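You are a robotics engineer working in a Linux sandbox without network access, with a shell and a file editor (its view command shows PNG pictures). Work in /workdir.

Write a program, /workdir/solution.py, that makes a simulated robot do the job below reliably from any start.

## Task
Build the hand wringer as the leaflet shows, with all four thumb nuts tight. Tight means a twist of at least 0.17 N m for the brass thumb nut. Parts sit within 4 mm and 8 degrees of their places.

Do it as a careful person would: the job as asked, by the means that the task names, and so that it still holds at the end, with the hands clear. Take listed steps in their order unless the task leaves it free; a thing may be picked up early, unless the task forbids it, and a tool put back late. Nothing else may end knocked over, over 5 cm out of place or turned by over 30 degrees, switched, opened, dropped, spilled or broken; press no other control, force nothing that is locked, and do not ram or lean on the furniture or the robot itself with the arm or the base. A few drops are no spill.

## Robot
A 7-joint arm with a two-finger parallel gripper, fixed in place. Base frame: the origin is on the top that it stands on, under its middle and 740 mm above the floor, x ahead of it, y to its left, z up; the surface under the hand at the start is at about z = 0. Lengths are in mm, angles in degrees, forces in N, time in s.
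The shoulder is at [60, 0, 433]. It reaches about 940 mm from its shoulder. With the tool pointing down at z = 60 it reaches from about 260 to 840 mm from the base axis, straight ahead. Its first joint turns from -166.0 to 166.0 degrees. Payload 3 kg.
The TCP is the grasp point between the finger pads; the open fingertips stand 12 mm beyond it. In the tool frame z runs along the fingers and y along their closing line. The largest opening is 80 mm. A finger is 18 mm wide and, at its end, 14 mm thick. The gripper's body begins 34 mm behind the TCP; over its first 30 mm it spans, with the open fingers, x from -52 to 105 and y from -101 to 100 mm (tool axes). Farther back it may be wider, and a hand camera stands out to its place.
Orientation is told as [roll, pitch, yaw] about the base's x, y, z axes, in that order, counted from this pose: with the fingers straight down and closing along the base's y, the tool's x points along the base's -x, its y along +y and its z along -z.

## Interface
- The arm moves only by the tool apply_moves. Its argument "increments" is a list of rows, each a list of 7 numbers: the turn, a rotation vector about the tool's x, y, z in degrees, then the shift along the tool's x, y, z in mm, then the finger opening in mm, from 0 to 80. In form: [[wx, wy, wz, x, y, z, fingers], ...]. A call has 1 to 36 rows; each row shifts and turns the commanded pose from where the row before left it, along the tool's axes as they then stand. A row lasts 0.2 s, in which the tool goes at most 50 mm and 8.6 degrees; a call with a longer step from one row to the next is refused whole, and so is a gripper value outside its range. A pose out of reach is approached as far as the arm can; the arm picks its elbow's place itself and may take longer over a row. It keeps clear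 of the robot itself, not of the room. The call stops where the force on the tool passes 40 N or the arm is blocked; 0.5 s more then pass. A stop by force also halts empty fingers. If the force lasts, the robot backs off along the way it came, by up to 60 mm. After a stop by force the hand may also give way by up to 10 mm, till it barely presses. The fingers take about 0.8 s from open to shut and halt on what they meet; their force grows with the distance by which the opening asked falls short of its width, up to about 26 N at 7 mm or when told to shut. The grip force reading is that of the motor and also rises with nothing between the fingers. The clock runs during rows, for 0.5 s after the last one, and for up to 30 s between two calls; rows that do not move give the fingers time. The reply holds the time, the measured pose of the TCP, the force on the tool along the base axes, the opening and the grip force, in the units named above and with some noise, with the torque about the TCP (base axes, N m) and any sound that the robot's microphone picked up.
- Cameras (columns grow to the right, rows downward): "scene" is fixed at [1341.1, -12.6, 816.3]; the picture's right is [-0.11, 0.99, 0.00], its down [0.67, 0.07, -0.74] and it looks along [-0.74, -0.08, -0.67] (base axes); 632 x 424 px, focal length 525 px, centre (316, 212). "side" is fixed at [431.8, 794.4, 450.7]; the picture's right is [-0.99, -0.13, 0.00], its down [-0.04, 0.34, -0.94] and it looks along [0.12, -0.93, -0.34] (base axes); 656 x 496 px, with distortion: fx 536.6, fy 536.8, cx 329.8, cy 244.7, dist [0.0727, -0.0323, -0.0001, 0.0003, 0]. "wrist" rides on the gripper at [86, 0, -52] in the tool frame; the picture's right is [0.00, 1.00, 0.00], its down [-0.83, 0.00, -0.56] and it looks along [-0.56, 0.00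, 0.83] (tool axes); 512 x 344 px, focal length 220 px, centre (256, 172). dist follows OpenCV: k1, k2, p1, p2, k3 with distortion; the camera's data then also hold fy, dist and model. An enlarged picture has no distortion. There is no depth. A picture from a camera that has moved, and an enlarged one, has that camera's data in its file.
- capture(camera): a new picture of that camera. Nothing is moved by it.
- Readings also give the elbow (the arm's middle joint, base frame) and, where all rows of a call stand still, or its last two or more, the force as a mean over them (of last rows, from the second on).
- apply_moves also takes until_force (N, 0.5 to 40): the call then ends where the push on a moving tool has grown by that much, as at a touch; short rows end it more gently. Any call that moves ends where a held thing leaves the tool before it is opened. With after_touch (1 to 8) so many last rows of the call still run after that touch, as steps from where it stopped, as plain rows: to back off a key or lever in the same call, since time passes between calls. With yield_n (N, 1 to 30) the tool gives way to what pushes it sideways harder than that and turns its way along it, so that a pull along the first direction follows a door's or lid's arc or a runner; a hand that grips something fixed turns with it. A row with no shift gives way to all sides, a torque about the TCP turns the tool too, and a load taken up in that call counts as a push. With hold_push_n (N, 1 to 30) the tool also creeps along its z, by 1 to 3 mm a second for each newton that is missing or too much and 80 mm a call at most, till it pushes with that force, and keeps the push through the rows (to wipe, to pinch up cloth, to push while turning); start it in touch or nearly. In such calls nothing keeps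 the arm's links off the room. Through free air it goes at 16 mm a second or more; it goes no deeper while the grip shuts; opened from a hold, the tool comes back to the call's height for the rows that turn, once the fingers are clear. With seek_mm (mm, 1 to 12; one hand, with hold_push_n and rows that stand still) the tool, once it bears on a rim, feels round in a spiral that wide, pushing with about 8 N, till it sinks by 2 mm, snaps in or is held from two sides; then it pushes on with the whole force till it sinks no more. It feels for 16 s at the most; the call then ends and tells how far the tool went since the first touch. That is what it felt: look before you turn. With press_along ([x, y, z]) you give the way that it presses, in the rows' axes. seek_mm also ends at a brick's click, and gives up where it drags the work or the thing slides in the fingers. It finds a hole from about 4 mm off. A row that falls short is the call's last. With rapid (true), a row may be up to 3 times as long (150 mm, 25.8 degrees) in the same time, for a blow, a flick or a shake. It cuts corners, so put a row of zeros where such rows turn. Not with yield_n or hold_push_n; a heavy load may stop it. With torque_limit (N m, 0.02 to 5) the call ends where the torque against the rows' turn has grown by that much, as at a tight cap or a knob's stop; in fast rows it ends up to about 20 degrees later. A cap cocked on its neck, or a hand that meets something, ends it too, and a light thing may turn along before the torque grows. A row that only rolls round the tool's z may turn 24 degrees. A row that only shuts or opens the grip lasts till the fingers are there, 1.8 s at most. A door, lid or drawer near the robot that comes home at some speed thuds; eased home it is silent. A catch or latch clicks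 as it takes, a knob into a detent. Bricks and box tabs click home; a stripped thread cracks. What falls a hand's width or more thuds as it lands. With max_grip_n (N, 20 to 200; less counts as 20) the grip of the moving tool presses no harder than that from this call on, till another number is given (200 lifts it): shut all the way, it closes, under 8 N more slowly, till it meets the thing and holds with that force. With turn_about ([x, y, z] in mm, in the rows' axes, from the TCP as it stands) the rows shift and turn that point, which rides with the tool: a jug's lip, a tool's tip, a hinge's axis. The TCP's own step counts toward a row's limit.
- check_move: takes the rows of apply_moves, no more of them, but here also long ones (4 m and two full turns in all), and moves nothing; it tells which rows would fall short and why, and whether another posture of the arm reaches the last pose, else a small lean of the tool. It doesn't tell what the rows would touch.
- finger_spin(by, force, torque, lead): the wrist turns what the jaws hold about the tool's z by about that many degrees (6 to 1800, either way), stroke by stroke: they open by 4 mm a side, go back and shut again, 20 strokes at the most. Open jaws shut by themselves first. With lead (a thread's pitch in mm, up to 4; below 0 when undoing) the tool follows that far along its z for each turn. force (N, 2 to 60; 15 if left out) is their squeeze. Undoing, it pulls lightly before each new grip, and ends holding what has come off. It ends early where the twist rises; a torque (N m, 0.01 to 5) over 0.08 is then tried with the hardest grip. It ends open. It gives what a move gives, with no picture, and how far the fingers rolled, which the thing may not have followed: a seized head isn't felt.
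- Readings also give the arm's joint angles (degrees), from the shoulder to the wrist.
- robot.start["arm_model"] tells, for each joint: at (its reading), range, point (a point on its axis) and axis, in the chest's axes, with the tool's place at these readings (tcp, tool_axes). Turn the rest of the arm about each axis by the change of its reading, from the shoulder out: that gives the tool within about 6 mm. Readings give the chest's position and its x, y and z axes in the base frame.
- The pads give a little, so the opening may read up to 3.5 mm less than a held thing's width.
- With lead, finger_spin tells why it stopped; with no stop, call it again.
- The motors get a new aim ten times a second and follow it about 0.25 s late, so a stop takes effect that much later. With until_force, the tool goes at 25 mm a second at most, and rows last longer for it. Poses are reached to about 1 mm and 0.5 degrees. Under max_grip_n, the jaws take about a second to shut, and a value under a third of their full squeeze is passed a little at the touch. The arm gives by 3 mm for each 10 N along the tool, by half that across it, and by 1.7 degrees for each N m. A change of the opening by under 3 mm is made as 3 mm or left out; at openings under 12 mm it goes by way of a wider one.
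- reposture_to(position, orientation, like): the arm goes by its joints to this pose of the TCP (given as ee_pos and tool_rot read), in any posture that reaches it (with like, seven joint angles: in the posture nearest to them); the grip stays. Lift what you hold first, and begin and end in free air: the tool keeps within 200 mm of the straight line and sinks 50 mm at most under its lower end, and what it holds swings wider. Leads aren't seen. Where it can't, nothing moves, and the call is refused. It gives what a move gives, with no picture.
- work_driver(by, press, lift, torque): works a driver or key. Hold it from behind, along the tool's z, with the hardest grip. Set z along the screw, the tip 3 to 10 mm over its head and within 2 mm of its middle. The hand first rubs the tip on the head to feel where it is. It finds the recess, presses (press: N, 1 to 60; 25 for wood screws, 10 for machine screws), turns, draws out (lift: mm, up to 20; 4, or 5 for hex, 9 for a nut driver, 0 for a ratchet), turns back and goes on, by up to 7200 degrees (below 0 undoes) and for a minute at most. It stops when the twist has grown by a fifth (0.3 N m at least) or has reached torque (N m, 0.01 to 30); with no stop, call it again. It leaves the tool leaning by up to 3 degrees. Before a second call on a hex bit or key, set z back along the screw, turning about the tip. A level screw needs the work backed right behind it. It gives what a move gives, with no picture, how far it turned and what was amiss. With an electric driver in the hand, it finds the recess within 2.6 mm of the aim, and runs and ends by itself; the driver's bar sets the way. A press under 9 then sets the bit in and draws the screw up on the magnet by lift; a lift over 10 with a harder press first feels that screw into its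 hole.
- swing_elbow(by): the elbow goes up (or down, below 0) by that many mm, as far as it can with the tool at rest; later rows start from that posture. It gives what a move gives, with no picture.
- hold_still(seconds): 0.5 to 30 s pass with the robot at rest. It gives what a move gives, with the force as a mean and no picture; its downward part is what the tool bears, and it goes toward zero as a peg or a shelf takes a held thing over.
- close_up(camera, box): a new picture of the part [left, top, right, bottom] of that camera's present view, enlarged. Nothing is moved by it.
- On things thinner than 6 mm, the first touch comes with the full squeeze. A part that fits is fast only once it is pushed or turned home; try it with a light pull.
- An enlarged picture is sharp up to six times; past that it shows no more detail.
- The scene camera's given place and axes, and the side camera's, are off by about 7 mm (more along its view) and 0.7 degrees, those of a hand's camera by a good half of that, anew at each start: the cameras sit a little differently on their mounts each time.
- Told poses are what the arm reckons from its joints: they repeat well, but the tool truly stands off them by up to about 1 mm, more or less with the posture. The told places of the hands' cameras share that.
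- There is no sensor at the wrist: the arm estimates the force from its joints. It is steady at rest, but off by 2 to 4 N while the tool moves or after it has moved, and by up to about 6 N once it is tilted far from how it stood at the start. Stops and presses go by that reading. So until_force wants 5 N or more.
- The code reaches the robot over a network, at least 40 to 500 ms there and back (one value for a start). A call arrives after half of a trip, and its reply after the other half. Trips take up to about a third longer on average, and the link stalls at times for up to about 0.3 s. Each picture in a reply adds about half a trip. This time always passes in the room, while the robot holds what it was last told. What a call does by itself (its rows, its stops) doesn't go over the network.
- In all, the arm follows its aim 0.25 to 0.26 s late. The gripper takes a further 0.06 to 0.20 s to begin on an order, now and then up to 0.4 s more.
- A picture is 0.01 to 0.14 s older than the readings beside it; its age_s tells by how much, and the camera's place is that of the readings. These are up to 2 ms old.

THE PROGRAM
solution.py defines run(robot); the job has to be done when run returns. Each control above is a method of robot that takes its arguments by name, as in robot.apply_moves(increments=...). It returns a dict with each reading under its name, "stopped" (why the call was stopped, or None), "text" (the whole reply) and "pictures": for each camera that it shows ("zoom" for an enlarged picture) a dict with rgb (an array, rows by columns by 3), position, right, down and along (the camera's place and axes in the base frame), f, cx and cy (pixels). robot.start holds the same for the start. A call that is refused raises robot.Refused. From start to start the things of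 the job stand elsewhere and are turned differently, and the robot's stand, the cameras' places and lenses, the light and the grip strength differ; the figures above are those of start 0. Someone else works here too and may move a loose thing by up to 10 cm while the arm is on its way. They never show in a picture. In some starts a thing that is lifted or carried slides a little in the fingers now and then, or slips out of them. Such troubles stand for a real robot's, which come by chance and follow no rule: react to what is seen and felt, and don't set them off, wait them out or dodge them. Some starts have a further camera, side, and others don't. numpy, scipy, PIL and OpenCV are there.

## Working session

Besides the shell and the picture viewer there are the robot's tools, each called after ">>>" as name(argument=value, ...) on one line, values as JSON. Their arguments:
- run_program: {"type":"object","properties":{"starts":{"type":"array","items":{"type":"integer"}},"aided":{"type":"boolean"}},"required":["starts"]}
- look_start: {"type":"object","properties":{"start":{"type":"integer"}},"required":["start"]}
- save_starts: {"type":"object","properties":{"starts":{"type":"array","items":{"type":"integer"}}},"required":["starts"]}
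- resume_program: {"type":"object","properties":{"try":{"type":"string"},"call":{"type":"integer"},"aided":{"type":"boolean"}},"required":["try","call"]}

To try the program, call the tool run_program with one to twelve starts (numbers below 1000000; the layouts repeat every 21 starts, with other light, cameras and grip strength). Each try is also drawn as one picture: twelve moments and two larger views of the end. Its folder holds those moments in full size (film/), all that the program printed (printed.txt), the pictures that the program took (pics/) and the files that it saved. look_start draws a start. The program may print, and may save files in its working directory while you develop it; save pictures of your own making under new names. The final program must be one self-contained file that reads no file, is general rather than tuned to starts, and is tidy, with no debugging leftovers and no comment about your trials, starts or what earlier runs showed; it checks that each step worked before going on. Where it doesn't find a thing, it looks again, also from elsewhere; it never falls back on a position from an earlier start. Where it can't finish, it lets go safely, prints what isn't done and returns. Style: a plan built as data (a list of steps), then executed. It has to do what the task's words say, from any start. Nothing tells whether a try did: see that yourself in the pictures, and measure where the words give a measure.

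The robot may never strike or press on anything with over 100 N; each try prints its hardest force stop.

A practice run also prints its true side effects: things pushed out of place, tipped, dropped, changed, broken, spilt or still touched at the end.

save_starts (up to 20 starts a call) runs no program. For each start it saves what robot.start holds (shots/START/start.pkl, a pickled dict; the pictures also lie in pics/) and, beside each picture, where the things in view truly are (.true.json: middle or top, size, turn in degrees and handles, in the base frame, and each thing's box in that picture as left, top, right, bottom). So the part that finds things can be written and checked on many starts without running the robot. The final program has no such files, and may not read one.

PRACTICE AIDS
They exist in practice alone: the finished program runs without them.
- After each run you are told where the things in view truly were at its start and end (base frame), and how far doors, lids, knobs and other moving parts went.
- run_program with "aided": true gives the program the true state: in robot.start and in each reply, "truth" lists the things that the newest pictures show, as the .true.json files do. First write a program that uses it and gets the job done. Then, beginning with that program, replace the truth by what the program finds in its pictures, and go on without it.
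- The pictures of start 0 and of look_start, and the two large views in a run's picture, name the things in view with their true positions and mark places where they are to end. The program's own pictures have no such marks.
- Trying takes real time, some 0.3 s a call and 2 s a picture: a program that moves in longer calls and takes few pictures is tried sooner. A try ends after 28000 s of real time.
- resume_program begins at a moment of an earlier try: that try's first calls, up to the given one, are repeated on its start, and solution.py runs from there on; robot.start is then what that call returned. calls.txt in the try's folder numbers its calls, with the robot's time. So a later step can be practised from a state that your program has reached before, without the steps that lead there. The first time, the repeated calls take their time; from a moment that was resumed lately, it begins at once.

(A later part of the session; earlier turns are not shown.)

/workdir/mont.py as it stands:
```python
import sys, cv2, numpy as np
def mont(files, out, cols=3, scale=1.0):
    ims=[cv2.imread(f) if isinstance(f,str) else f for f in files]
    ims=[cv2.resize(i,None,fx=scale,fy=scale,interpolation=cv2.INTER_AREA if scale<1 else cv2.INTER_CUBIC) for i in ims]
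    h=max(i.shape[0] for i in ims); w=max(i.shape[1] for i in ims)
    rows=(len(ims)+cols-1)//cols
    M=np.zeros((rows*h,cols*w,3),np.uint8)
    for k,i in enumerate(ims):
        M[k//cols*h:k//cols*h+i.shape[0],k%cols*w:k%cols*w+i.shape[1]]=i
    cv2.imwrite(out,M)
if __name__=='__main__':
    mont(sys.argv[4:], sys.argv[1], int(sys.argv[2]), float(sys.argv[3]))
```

View /workdir/v/a.png

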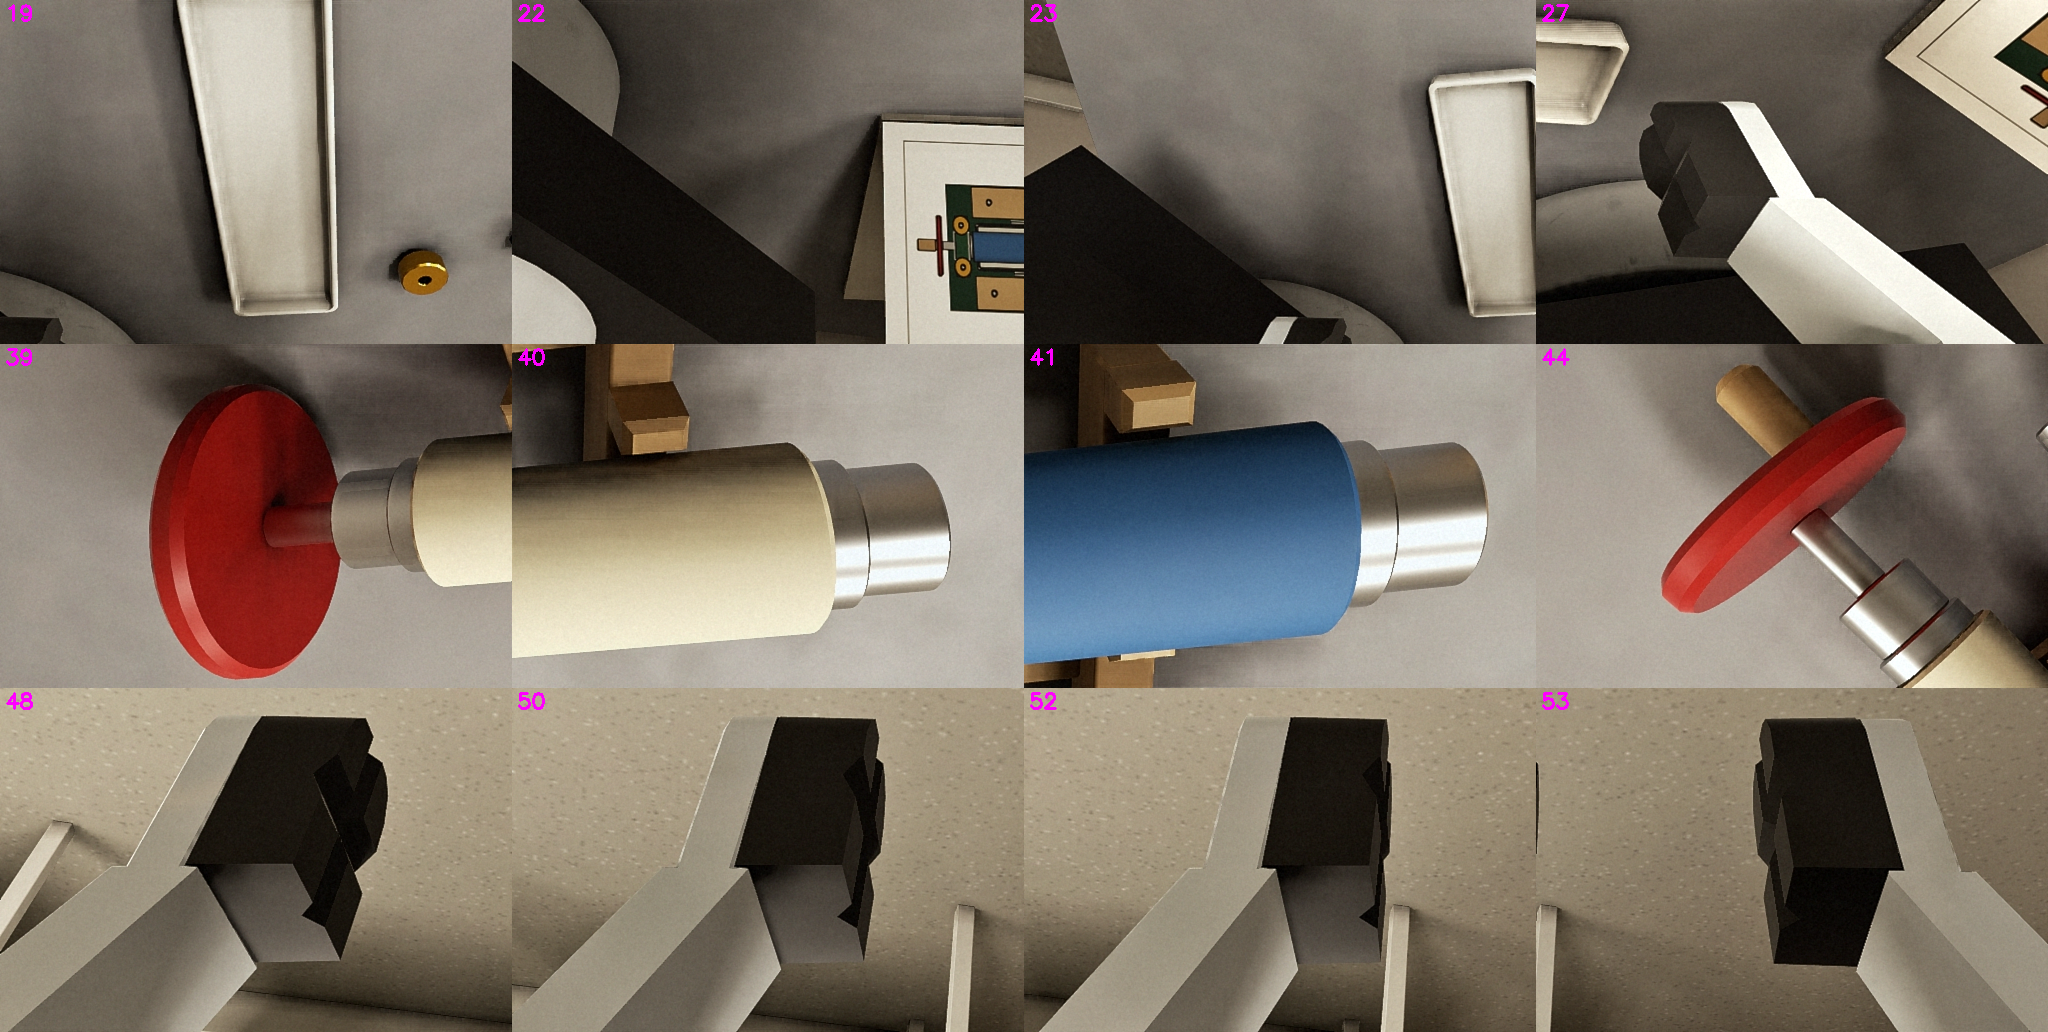

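```bash
cd /workdir && ls && cat lib0.py
```

```text
ba1.py
dev.py
e1.py
e2.py
e3.py
e4.py
f1.py
f2.py
geo.py
grid.py
kin.py
lib0.py
mont.py
pics
runs
shots
showlog.py
solution.py
src
start0
tr.py
v
import numpy as np, pickle, time
from scipy.spatial.transform import Rotation as Rot
R0 = np.diag([-1.0, 1.0, -1.0])
def rz(a): return Rot.from_euler('z', a, degrees=True).as_matrix()
def ry(a): return Rot.from_euler('y', a, degrees=True).as_matrix()
def rx(a): return Rot.from_euler('x', a, degrees=True).as_matrix()
def down(yaw): return rz(yaw) @ R0
def rot_of(r): return Rot.from_euler('xyz', r['tool_rot'], degrees=True).as_matrix() @ R0
def brief(r):
    return {k: v for k, v in r.items() if k not in ('pictures', 'text', 'truth', 'arm_model', 'chest position', 'chest axes', 'elbow')}
class Arm:
    def __init__(s, robot):
        s.robot = robot; s.take(robot.start); s.w = s.r['width']; s.log = []
    def take(s, r):
        s.r = r; s.p = np.array(r['ee_pos'], float); s.R = rot_of(r); return r
    def rows(s, p, R, w, mm=45, deg=8, p0=None, Ra=None):
        p0 = s.p if p0 is None else p0; Ra = s.R if Ra is None else Ra
        rv = Rot.from_matrix(Ra.T @ R).as_rotvec(degrees=True)
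        n = max(1, int(np.ceil(max(np.linalg.norm(p - p0) / mm, np.linalg.norm(rv) / deg))))
        out = []; Rk = Ra
        for i in range(n):
            out.append([*(rv / n), *(Rk.T @ (p - p0) / n), w])
            Rk = Rk @ Rot.from_rotvec(rv / n, degrees=True).as_matrix()
        return [[float(v) for v in row] for row in out]
    def go(s, p=None, R=None, w=None, mm=45, deg=8, tail=0, **kw):
        p = s.p if p is None else np.array(p, float); R = s.R if R is None else R
        if w is not None: s.w = w
        rows = s.rows(p, R, s.w, mm, deg) + [[0, 0, 0, 0, 0, 0, s.w]] * tail
        for i in range(0, len(rows), 36):
            t0 = time.time()
            r = s.take(s.robot.apply_moves(increments=rows[i:i + 36], **kw))
            if r['stopped']: break
        e = np.degrees(np.linalg.norm(Rot.from_matrix(s.R.T @ R).as_rotvec()))
        print('go', np.round(p, 1), 'err', np.round(s.p - p, 1), round(e, 2), 'F', r['wrist_force'], 'T', r['wrist_torque'], 'w', r['width'], r['gripper_force'], 'q', r['joint angles'], 't', r['t'], 'real %.1f' % (time.time() - t0), r['stopped'] or '')
        return r
    def zoom(s, P, size, cam='wrist'):
        c = s.r['pictures'][cam] if s.r.get('pictures') and cam in s.r['pictures'] else s.robot.capture(camera=cam)['pictures'][cam]
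        d = np.array(P) - c['position']; z = d @ c['along']
        u = c['cx'] + c['f'] * (d @ c['right']) / z; v = c['cy'] + c['f'] * (d @ c['down']) / z
        H, W = c['rgb'].shape[:2]
        hw = min(max(size / 2 * c['f'] / z, W / 12), W / 2); hh = hw * H / W
        u = np.clip(u, hw, W - hw); v = np.clip(v, hh, H - hh)
        r = s.robot.close_up(camera=cam, box=[float(u - hw), float(v - hh), float(u + hw), float(v + hh)])
        s.log.append(dict(pic=r['pictures']['zoom'], p=s.p, R=s.R, q=s.r['joint angles'], P=np.array(P), cam=cam, w=s.r['width']))
        return r
    def save(s, name='log.pkl'):
        pickle.dump(s.log, open(name, 'wb'))
def things(r, name): return [t for t in r['truth'] if t['name'] == name]
def rodr(v):
    a = np.linalg.norm(v)
    if a < 1e-12: return np.eye(3)
    x, y, z = v / a
    K = np.array([[0, -z, y], [z, 0, -x], [-y, x, 0]])
    return np.eye(3) + np.sin(a) * K + (1 - np.cos(a)) * K @ K
class Kin:
    lim = np.array([[-164, 164], [-99, 99], [-164, 164], [6, 174], [-164, 164], [-33, 179], [-209, 119]], float)
    pt = np.array([[60, 0, 433], [60, 0, 433], [60, 0, 749], [142.5, 0, 749], [60, 0, 1133], [60, 0, 1133], [-28, 0, 1240.]])
    ax = np.array([[0, 0, 1], [0, 1, 0]] * 3 + [[0, 0, 1.]])
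    tcp = np.array([-28, 0, 1340.])
    def fk(s, q):
        R = np.eye(3); t = np.zeros(3); P = []; A = []
        for i in range(7):
            P.append(R @ s.pt[i] + t); A.append(R @ s.ax[i])
            Ri = rodr(s.ax[i] * np.radians(q[i]))
            t = R @ (s.pt[i] - Ri @ s.pt[i]) + t; R = R @ Ri
        return R @ s.tcp + t, R, np.array(P), np.array(A)
    def ik(s, p, R, q=None, q3=0.0, margin=2):
        if q is None:
            az = np.degrees(np.arctan2(p[1], p[0] - 60))
            yaw = np.degrees(np.arctan2(-R[0, 1], R[1, 1]))
            q = [az, 25, q3, 115, 0, 40, (az - yaw + 45 + 180) % 360 - 180 - 45]
        q = np.array(q, float); q[2] = q3; lo, hi = s.lim[:, 0] + margin, s.lim[:, 1] - margin; lo[3] = 27
        def err(q):
            pc, Rc, P, A = s.fk(q)
            return np.r_[p - pc, 300 * Rot.from_matrix(R @ Rc.T).as_rotvec()], np.vstack([np.cross(A, pc - P).T, 300 * A.T])
        e, J = err(q); lam = 1000.0
        for it in range(80):
            if np.linalg.norm(e) < 0.05 or lam > 1e7: break
            free = np.ones(7, bool); free[2] = False
            for _ in range(3):
                dq = np.zeros(7); Jf = J[:, free]
                dq[free] = np.degrees(np.linalg.solve(Jf.T @ Jf + lam * np.eye(free.sum()), Jf.T @ e))
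                stuck = ((q <= lo) & (dq < 0)) | ((q >= hi) & (dq > 0))
                if not stuck.any(): break
                free &= ~stuck
            qn = np.clip(q + dq * min(1, 25 / (np.abs(dq).max() + 1e-9)), lo, hi); en, Jn = err(qn)
            if en @ en < e @ e: q, e, J, lam = qn, en, Jn, lam / 5
            else: lam = lam * 8 + 1
        return q, np.linalg.norm(e)
K = Kin()
def repose(a, p, R, q3=0.0, q=None):
    p = np.array(p, float)
    q, e = K.ik(p, R, q, q3)
    t0 = time.time()
    try:
        r = a.take(a.robot.reposture_to(position=[float(v) for v in p], orientation=[float(v) for v in Rot.from_matrix(R @ R0.T).as_euler('xyz', degrees=True)], like=[float(v) for v in q]))
    except a.robot.Refused as ex:
        print('REFUSED', np.round(p), np.round(q), round(e, 1), ex); return None
    er = np.degrees(np.linalg.norm(Rot.from_matrix(a.R.T @ R).as_rotvec()))
    if r["stopped"] or e > 1: print("repose", np.round(p), round(e, 1), r["joint angles"], r["stopped"])
    return r
def snap(a, cam='wrist', box=None, tag=''):
    r = a.robot.close_up(camera=cam, box=[float(b) for b in box]) if box is not None else a.robot.capture(camera=cam)
    a.log.append(dict(pic=list(r['pictures'].values())[0], p=a.p, R=a.R, q=a.r['joint angles'], cam=cam, w=a.r['width'], tag=tag, keys=list(r.keys())))
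    return r
```

```bash
cd /workdir && cat src/10_geometry.py src/30_vision.py dev.py f1.py
```

```text
import cv2
import numpy as np
from scipy.spatial.transform import Rotation

# ---------------------------------------------------------------- poses (4 x 4, mm and degrees)

X, Y, Z = np.eye(3)


def spin(vector):
    """The rotation matrix of a rotation vector in degrees."""
    return cv2.Rodrigues(np.radians(np.asarray(vector, float)))[0]


def spin_of(matrix):
    return Rotation.from_matrix(matrix[:3, :3]).as_rotvec(degrees=True)


def pose(at=(0, 0, 0), turn=None):
    T = np.eye(4)
    T[:3, 3] = at
    if turn is not None:
        T[:3, :3] = turn
    return T


def flat(x, y, z=0.0, yaw=0.0):
    return pose((x, y, z), spin(yaw * Z))


def twist(v):
    return pose(v[:3], spin(v[3:6]))


def inverse(T):
    return pose(-T[:3, :3].T @ T[:3, 3], T[:3, :3].T)


def carry(T, points):
    return np.asarray(points, float) @ T[:3, :3].T + T[:3, 3]


def shifted(T, by):
    return pose(T[:3, 3] + by, T[:3, :3])


def yaw_of(T):
    return np.degrees(np.arctan2(T[1, 0], T[0, 0]))


def wrap(angle, period=360.0):
    return (angle + period / 2) % period - period / 2


def apart(A, B):
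    """The distance and the angle between two poses."""
    return np.linalg.norm(A[:3, 3] - B[:3, 3]), np.linalg.norm(spin_of(inverse(A) @ B))


def between(A, B, share):
    return pose(A[:3, 3] + share * (B[:3, 3] - A[:3, 3]), A[:3, :3] @ spin(share * spin_of(inverse(A) @ B)))


class Shape:
    """A body made of boxes and rods, with the edges that a camera can see on it."""

    def __init__(self, step=1.5):
        self.step = step
        self.boxes, self.rods, self.outlined = [], [], []
        self.points, self.tangents = np.zeros((0, 3)), np.zeros((0, 3))

    def _add(self, points, tangents):
        self.points = np.vstack([self.points, points])
        self.tangents = np.vstack([self.tangents, np.broadcast_to(tangents, points.shape)])

    def _along(self, a, b):
        length = np.linalg.norm(b - a)
        count = int(np.clip(length / self.step, 1, 10 + length / (4 * self.step)))
        return a + np.outer((np.arange(count) + 0.75) / (count + 0.5), b - a), (b - a) / length

    def line(self, a, b):
        self._add(*self._along(np.array(a, float), np.array(b, float)))

    def rectangle(self, x0, x1, y0, y1, z):
        corners = [(x0, y0, z), (x1, y0, z), (x1, y1, z), (x0, y1, z)]
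        for k in range(4):
            self.line(corners[k - 1], corners[k])

    def circle(self, centre, radius, axis=2):
        angle = np.linspace(0, 2 * np.pi, max(16, int(2 * np.pi * radius / self.step)), endpoint=False)
        u, v = np.eye(3)[(axis + 1) % 3], np.eye(3)[(axis + 2) % 3]
        cos, sin = np.cos(angle)[:, None], np.sin(angle)[:, None]
        self._add(np.array(centre) + radius * (cos * u + sin * v), cos * v - sin * u)

    def box(self, xs, ys, zs, top=False, uprights=False):
        self.boxes.append(np.sort([xs, ys, zs], axis=1).T.astype(float))
        if top:
            self.rectangle(*xs, *ys, zs[1])
        if uprights:
            for x in xs:
                for y in ys:
                    self.line((x, y, zs[0]), (x, y, zs[1]))

    def rod(self, start, axis, length, radius, outline=True):
        """A cylinder that runs from start along one of the body's axes."""
        rod = (np.array(start, float) + min(length, 0) * np.eye(3)[axis], axis, abs(length), radius)
        self.rods.append(rod)
        if outline:
            self.outlined.append(rod)

    def edges(self, eye):
        """Edge points and their directions, with the outlines of the rods as seen from eye."""
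        points, tangents = [self.points], [self.tangents]
        for start, axis, length, radius in self.outlined:
            e = np.eye(3)[axis]
            u = (eye - start) * (1 - e)
            distance = max(np.linalg.norm(u), 1e-6)
            cos = min(radius / distance, 1.0)
            for side in (-1, 1):
                a = start + radius / distance * (cos * u + side * np.sqrt(1 - cos * cos) * np.cross(e, u))
                line, tangent = self._along(a, a + length * e)
                points.append(line)
                tangents.append(np.broadcast_to(tangent, line.shape))
        return np.vstack(points), np.vstack(tangents)

    def hides(self, points, eye, slack=0.25):
        """Which of the points this body covers, seen from eye; both in the body's frame."""
        way = eye - points
        way = np.where(np.abs(way) < 1e-9, 1e-9, way)
        hidden = np.zeros(len(points), bool)
        for low, high in self.boxes:
            a, b = (low + slack - points) / way, (high - slack - points) / way
            hidden |= np.maximum(np.minimum(a, b).max(1), 0) < np.minimum(np.maximum(a, b).min(1), 1)
        for start, axis, length, radius in self.rods:
            across = np.arange(3) != axis
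            p, w = (points - start)[:, across], way[:, across]
            ww, pw = (w * w).sum(1), (p * w).sum(1)
            square = pw * pw - ww * ((p * p).sum(1) - (radius - slack) ** 2)
            root = np.sqrt(np.maximum(square, 0))
            a = (start[axis] + slack - points[:, axis]) / way[:, axis]
            b = a + (length - 2 * slack) / way[:, axis]
            enter = np.maximum(np.maximum(np.minimum(a, b), (-pw - root) / ww), 0)
            hidden |= (square > 0) & (enter < np.minimum(np.minimum(np.maximum(a, b), (root - pw) / ww), 1))
        return hidden

    def distance(self, points):
        """The signed distance of each point from the body."""
        gaps = [np.maximum(low - points, points - high) for low, high in self.boxes]
        for start, axis, length, radius in self.rods:
            p = points - start
            radial = np.hypot(p[:, (axis + 1) % 3], p[:, (axis + 2) % 3]) - radius
            gaps.append(np.stack([radial, np.maximum(-p[:, axis], p[:, axis] - length)], 1))
        return np.min([np.linalg.norm(np.maximum(g, 0), axis=1) + np.minimum(g.max(1), 0) for g in gaps], 0)


# ---------------------------------------------------------------- fitting shapes to pictures

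class View:
    """A picture and its camera; mount is the correction to the camera's told place."""

    def __init__(self, picture, mount=np.eye(4)):
        self.rgb = np.asarray(picture["rgb"])
        self.f, self.centre = picture["f"], np.array([picture["cx"], picture["cy"]]) - 0.5
        axes = np.array([picture["right"], picture["down"], picture["along"]], float).T
        self.told = pose(picture["position"], Rotation.from_matrix(axes).as_matrix())
        self.camera = self.told @ mount
        self.size = np.array(self.rgb.shape[1::-1])
        self.tone = cv2.GaussianBlur(np.sqrt(self.rgb.astype(np.float32) + 6), (0, 0), 0.8)
        self.grain = 1.5 * np.median(np.linalg.norm(self.tone[:, 2:] - self.tone[:, :-2], axis=2)) / 2 + 0.02
        self.covers = []

    def pixels(self, points):
        """Pixels of points given in the camera's frame."""
        return self.centre + self.f * points[..., :2] / np.maximum(points[..., 2:], 1.0)

    def project(self, points):
        return self.pixels(carry(inverse(self.camera), points))

    def on_level(self, pixels, z):
        """Where the rays through these pixels meet the level z."""
        flat_rays = (np.asarray(pixels, float) - self.centre) / self.f
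        rays = np.concatenate([flat_rays, np.ones_like(flat_rays[..., :1])], -1) @ self.camera[:3, :3].T
        return self.camera[:3, 3] + rays * (z - self.camera[2, 3]) / np.minimum(rays[..., 2:], -1e-3)

    def inside(self, pixels, margin=0):
        return ((pixels >= margin) & (pixels <= self.size - 1 - margin)).all(-1)

    def sample(self, image, pixels):
        pixels = pixels.astype(np.float32)
        return cv2.remap(image, pixels[..., 0], pixels[..., 1], cv2.INTER_LINEAR, borderMode=cv2.BORDER_REPLICATE)

    def outline(self, shape, to_camera):
        """Which edge points of a shape are in sight, with their pixels and the edges' normals there."""
        eye = inverse(to_camera)[:3, 3]
        points, tangents = shape.edges(eye)
        seen = carry(to_camera, points)
        pixels = self.pixels(seen)
        along = self.pixels(carry(to_camera, points + 0.1 * tangents)) - pixels
        length = np.linalg.norm(along, axis=1)
        keep = self.inside(pixels, 3) & (seen[:, 2] > 20) & (length > 0.02 * self.f / np.abs(seen[:, 2]))
        keep[keep] = ~shape.hides(points[keep], eye)
        for cover, place in self.covers:
            to_cover = inverse(place) @ self.camera
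            keep[keep] = ~cover.hides(carry(to_cover, seen[keep]), to_cover[:3, 3])
        along = along[keep] / length[keep, None]
        return keep, points[keep], pixels[keep], np.stack([-along[:, 1], along[:, 0]], 1)

    def profiles(self, pixels, normals, reach):
        """How sharply the picture changes across each edge point, from -reach to reach pixels beside it."""
        steps = np.arange(-reach - 1, reach + 2)[None, :, None]
        along = np.stack([normals[:, 1], -normals[:, 0]], 1)
        strip = sum(self.sample(self.tone, (pixels + k * along)[:, None] + steps * normals[:, None]) for k in (-1.5, 0, 1.5))
        return np.linalg.norm(strip[:, 2:] - strip[:, :-2], axis=2) / (6 * self.grain)

    def ridges(self, pixels, normals, reach):
        """The candidates for an edge beside each point: their offsets and their weights, from 0 to 1."""
        g = self.profiles(pixels, normals, reach + 3)
        left, middle, right = g[:, 2:-4], g[:, 3:-3], g[:, 4:-2]
        peak = (middle >= left) & (middle > right)
        offsets = np.arange(-reach, reach + 1) + peak * 0.5 * (right - left) / np.maximum(2 * middle - left - right, 1e-6)
        height = np.maximum(middle - 0.7 * np.minimum(g[:, :-6], g[:, 6:]), 0) ** 2
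        return offsets, peak * height / (height + 4.0)


def adjust(shape, views, to_camera, sigma, reach=10, rounds=7):
    """Finds the parameters x, near 0 as sigma tells, with which the shape lies on the edges in the views.

    to_camera(x, k) gives the shape's pose in the camera of view k. Returns x, the share of the
    shape's edge points that were found, and their number.
    """
    sigma = np.asarray(sigma, float)
    x = np.zeros(len(sigma))
    found = count = 0
    for width in np.r_[np.geomspace(reach / 2, 0.9, rounds), 0.9, 0.9]:
        normal, pull = np.diag(1 / sigma ** 2), -x / sigma ** 2
        found = count = 0
        for k, view in enumerate(views):
            _, points, pixels, normals = view.outline(shape, to_camera(x, k))
            if len(points) < 4:
                continue
            offsets, weights = view.ridges(pixels, normals, int(2.5 * width) + 1)
            found += (weights * (np.abs(offsets) < 1.5)).max(1).sum()
            count += len(points)
            weights = weights * np.exp(-0.5 * (offsets / width) ** 2)
            total = weights.sum(1)
            miss = (weights * offsets).sum(1) / (total + 1e-6)
            trust = total / (total + 0.3) / (1.0 + width) ** 2
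            J = np.stack([((view.pixels(carry(to_camera(x + step, k), points)) - pixels) * normals).sum(1) * 100
                          for step in 0.01 * np.eye(len(x))], 1)
            normal += J.T @ (J * trust[:, None])
            pull += J.T @ (miss * trust)
        x += np.linalg.solve(normal, pull)
    return x, found / max(count, 1), count
import pickle, json, glob, sys, time
for _f in ('10_geometry','30_vision'): exec(open(f'/workdir/src/{_f}.py').read())
from mont import mont
np.set_printoptions(precision=2,suppress=True,linewidth=170)
def draw(view, shape, T, im=None, col=(255,0,255), sc=1):
    if im is None: im=cv2.resize(np.ascontiguousarray(view.rgb[:,:,::-1]),None,fx=sc,fy=sc,interpolation=cv2.INTER_CUBIC); im=(255*(im/255.)**0.7).astype(np.uint8)
    _,p,px,n=view.outline(shape,T)
    for u in px: cv2.circle(im,tuple(int(v) for v in np.round(((u+.5)*sc-.5)*16)),12,col,-1,cv2.LINE_AA,4)
    return im
def dimfit(make, dims, views, to_camera, sigma, dsig=1.0, reach=10, rounds=10, x=None, fixed=()):
    """dev: like adjust, with the dims free too"""
    names=[n for n in dims if n not in fixed]; sigma=np.r_[sigma,[dsig]*len(names)]; n0=len(sigma)-len(names)
    x=np.r_[np.zeros(n0) if x is None else x, np.zeros(len(names))]
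    def mk(x): return make(**{**dims,**{n:dims[n]+v for n,v in zip(names,x[n0:])}})
    for width in np.r_[np.geomspace(reach/2,0.9,rounds),0.9,0.9]:
        N,b=np.diag(1/sigma**2),-x/sigma**2; sh=mk(x); shs=[mk(x+1e-4*e) for e in np.eye(len(x))[n0:]]; st=[]
        for k,v in enumerate(views):
            T=to_camera(x[:n0],k); keep,P,px,nr=v.outline(sh,T)
            if len(P)<4: st.append((0,0)); continue
            off,w=v.ridges(px,nr,int(2.5*width)+1); fo=(w*(np.abs(off)<1.5)).max(1).mean()
            w=w*np.exp(-.5*(off/width)**2); tot=w.sum(1); miss=(w*off).sum(1)/(tot+1e-6); tr=tot/(tot+.3)/(1+width)**2
            J=[((v.pixels(carry(to_camera(x[:n0]+e,k),P))-px)*nr).sum(1)*100 for e in .01*np.eye(n0)]
            for s2 in shs:
                P2=s2.edges(inverse(T)[:3,3])[0]
                J.append(((v.pixels(carry(T,P2[keep]))-px)*nr).sum(1)*1e4 if len(P2)==len(keep) else 0*miss)
            J=np.stack(J,1); N+=J.T@(J*tr[:,None]); b+=J.T@(miss*tr); st.append((round(fo,2),round(float(np.sqrt((miss**2*tr).sum()/tr.sum())),2)))
        x+=np.linalg.solve(N,b)
    sd=np.sqrt(np.diag(np.linalg.inv(N)))
    print(' '.join(f'{n}={dims[n]+v:.2f}({s:.2f})' for n,v,s in zip(names,x[n0:],sd[n0:]))); print([(round(float(a),2),b) for a,b in st])
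    return x[:n0], mk(x)
from dev import *
def frame(xs,ys,xo,xi,yo,yi,zc,zt,ct,cy,zb,xp,yp,zp,zs,rs,rt,zpb,rpb,rp,rpt,bx,by,bz):
    s=Shape(2.0)
    s.box((-132,132),(-75,75),(0,7)); s.rectangle(-bx,bx,-by,by,bz)
    for a in (-1,1):
        s.box((a*xi,a*xo),(-yi,yi),(zb,zs),top=True)
        for b in (-1,1):
            s.box((a*xi,a*xo),(b*yi,b*yo),(zb,zc),top=True,uprights=True)
            s.box((a*(xi+ct),a*(xo-ct)),(b*(yi+cy),b*(yo-ct)),(zc-1,zt),top=True)
            s.rod((a*xs,b*ys,zt),2,148-zt,rs); s.circle((a*xs,b*ys,150),rt)
            s.rod((a*xp,b*yp,zb),2,zpb-zb,rpb); s.circle((a*xp,b*yp,zpb),rpb)
            s.rod((a*xp,b*yp,zpb),2,zp-2-zpb,rp); s.circle((a*xp,b*yp,zp),rpt)
        s.line((a*xi,-yo,zb),(a*xi,yo,zb))
    return s
D=dict(xs=115.3,ys=25.7,xo=122.1,xi=108.1,yo=34.7,yi=12.7,zc=122.5,zt=125.1,ct=1.5,cy=2.1,zb=8.01,xp=71.7,yp=55.4,zp=56.1,zs=17.6,rs=3.01,rt=2.1,zpb=48.1,rpb=8.01,rp=3.01,rpt=2.5,bx=131.6,by=74.6,bz=7.6)
if __name__=='__main__':
    L=pickle.load(open('runs/005_start0/log.pkl','rb'))[20:29]
    L+=pickle.load(open('runs/004_start0/log.pkl','rb'))[:6]
    M0=twist([-4.2,0.1,-1,-.02,-.26,-.1]); F0=flat(529.07,-206.76,0,135.8)
    views=[View(l['pic']) for l in L]; grp=[0,0,0,1,1,1,2,2,2,3,3,3,4,5,6]
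    def tc(x,k):
        g=grp[k]; return inverse(views[k].told@M0@twist(x[:6])@twist(x[12+6*g:18+6*g]))@F0@twist(x[6:12])
    sig=[3,3,3,.3,.3,.3, 2,2,1,.01,.01,1]+[.3,.3,.3,.04,.04,.04]*7
    x,sh=dimfit(frame,D,views,tc,sig,reach=8)
    print(x.reshape(-1,6)); print([round(float(v.grain),3) for v in views])
    mont([draw(views[k],sh,tc(x,k),sc=1.3) for k in (0,1,4,10,12,14)],'v/a.png',3)
```

View /workdir/start0/pics/000_scene.png

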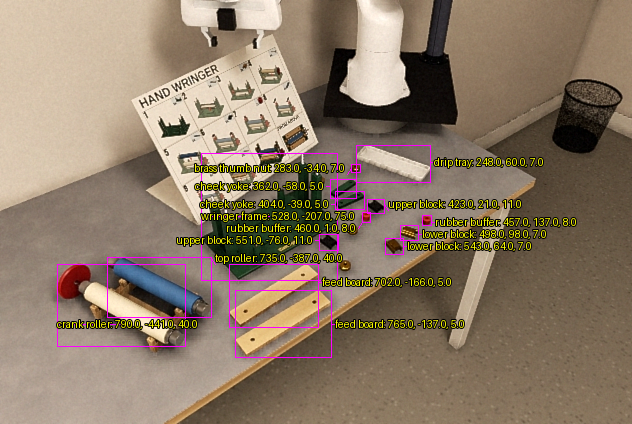

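```bash
cd /workdir && cat showlog.py mont.py tr.py && python3 showlog.py runs/008_start0/log.pkl '[0,1,2,3,4,5,6,7,8,9,10,11]' 4 0.8
```

```text
import sys, pickle, cv2, numpy as np
from mont import mont
L=pickle.load(open(sys.argv[1],'rb'))
idx=eval(sys.argv[2]); ims=[]
for i in idx:
    im=np.ascontiguousarray(L[i]['pic']['rgb'][:,:,::-1]); cv2.putText(im,str(i),(5,20),0,0.7,(255,0,255),2); ims.append(im)
mont(ims,'v/a.png',int(sys.argv[3]),float(sys.argv[4]) if len(sys.argv)>4 else 1)
print(len(L))
import sys, cv2, numpy as np
def mont(files, out, cols=3, scale=1.0):
    ims=[cv2.imread(f) if isinstance(f,str) else f for f in files]
    ims=[cv2.resize(i,None,fx=scale,fy=scale,interpolation=cv2.INTER_AREA if scale<1 else cv2.INTER_CUBIC) for i in ims]
    h=max(i.shape[0] for i in ims); w=max(i.shape[1] for i in ims)
    rows=(len(ims)+cols-1)//cols
    M=np.zeros((rows*h,cols*w,3),np.uint8)
    for k,i in enumerate(ims):
        M[k//cols*h:k//cols*h+i.shape[0],k%cols*w:k%cols*w+i.shape[1]]=i
    cv2.imwrite(out,M)
if __name__=='__main__':
    mont(sys.argv[4:], sys.argv[1], int(sys.argv[2]), float(sys.argv[3]))
import pickle, json, numpy as np
def load(s):
    d=pickle.load(open(f'/workdir/shots/{s}/start.pkl','rb'))
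    th={}
    for c in d['pictures']:
        for t in json.load(open(f'/workdir/shots/{s}/pics/000_{c}.true.json'))['things']:
            th[(t['name'],tuple(t['centre']))]=t
    return d, list(th.values())
56
```

View /workdir/v/a.png

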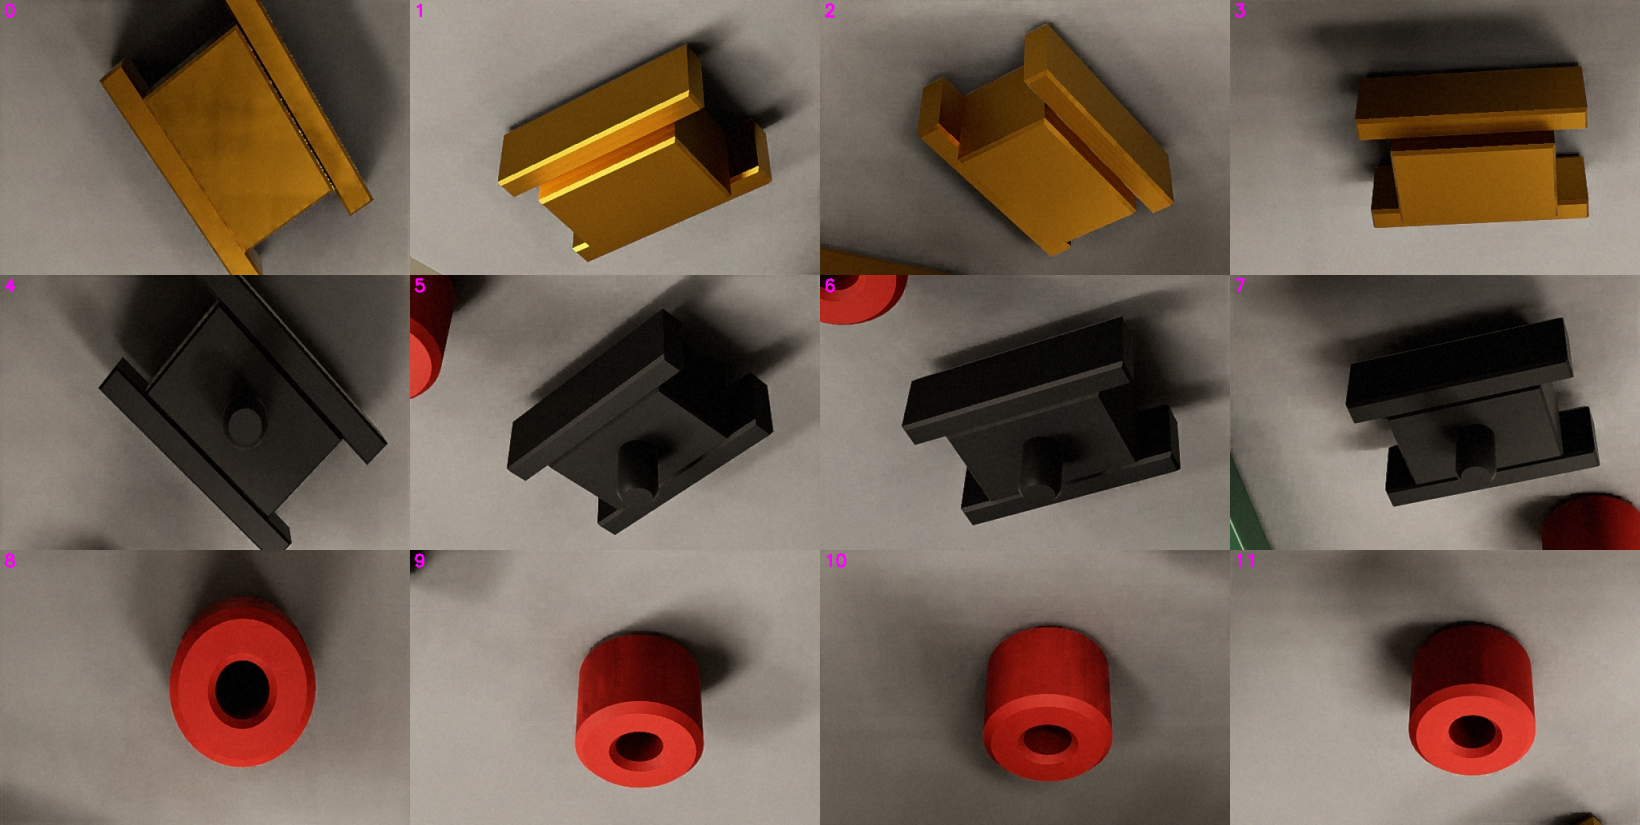

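```bash
cd /workdir && python3 showlog.py runs/008_start0/log.pkl 'range(12,28)' 4 0.8 && cp v/a.png v/b.png && python3 showlog.py runs/008_start0/log.pkl 'range(38,56)' 5 0.65
```

```text
56
56
```

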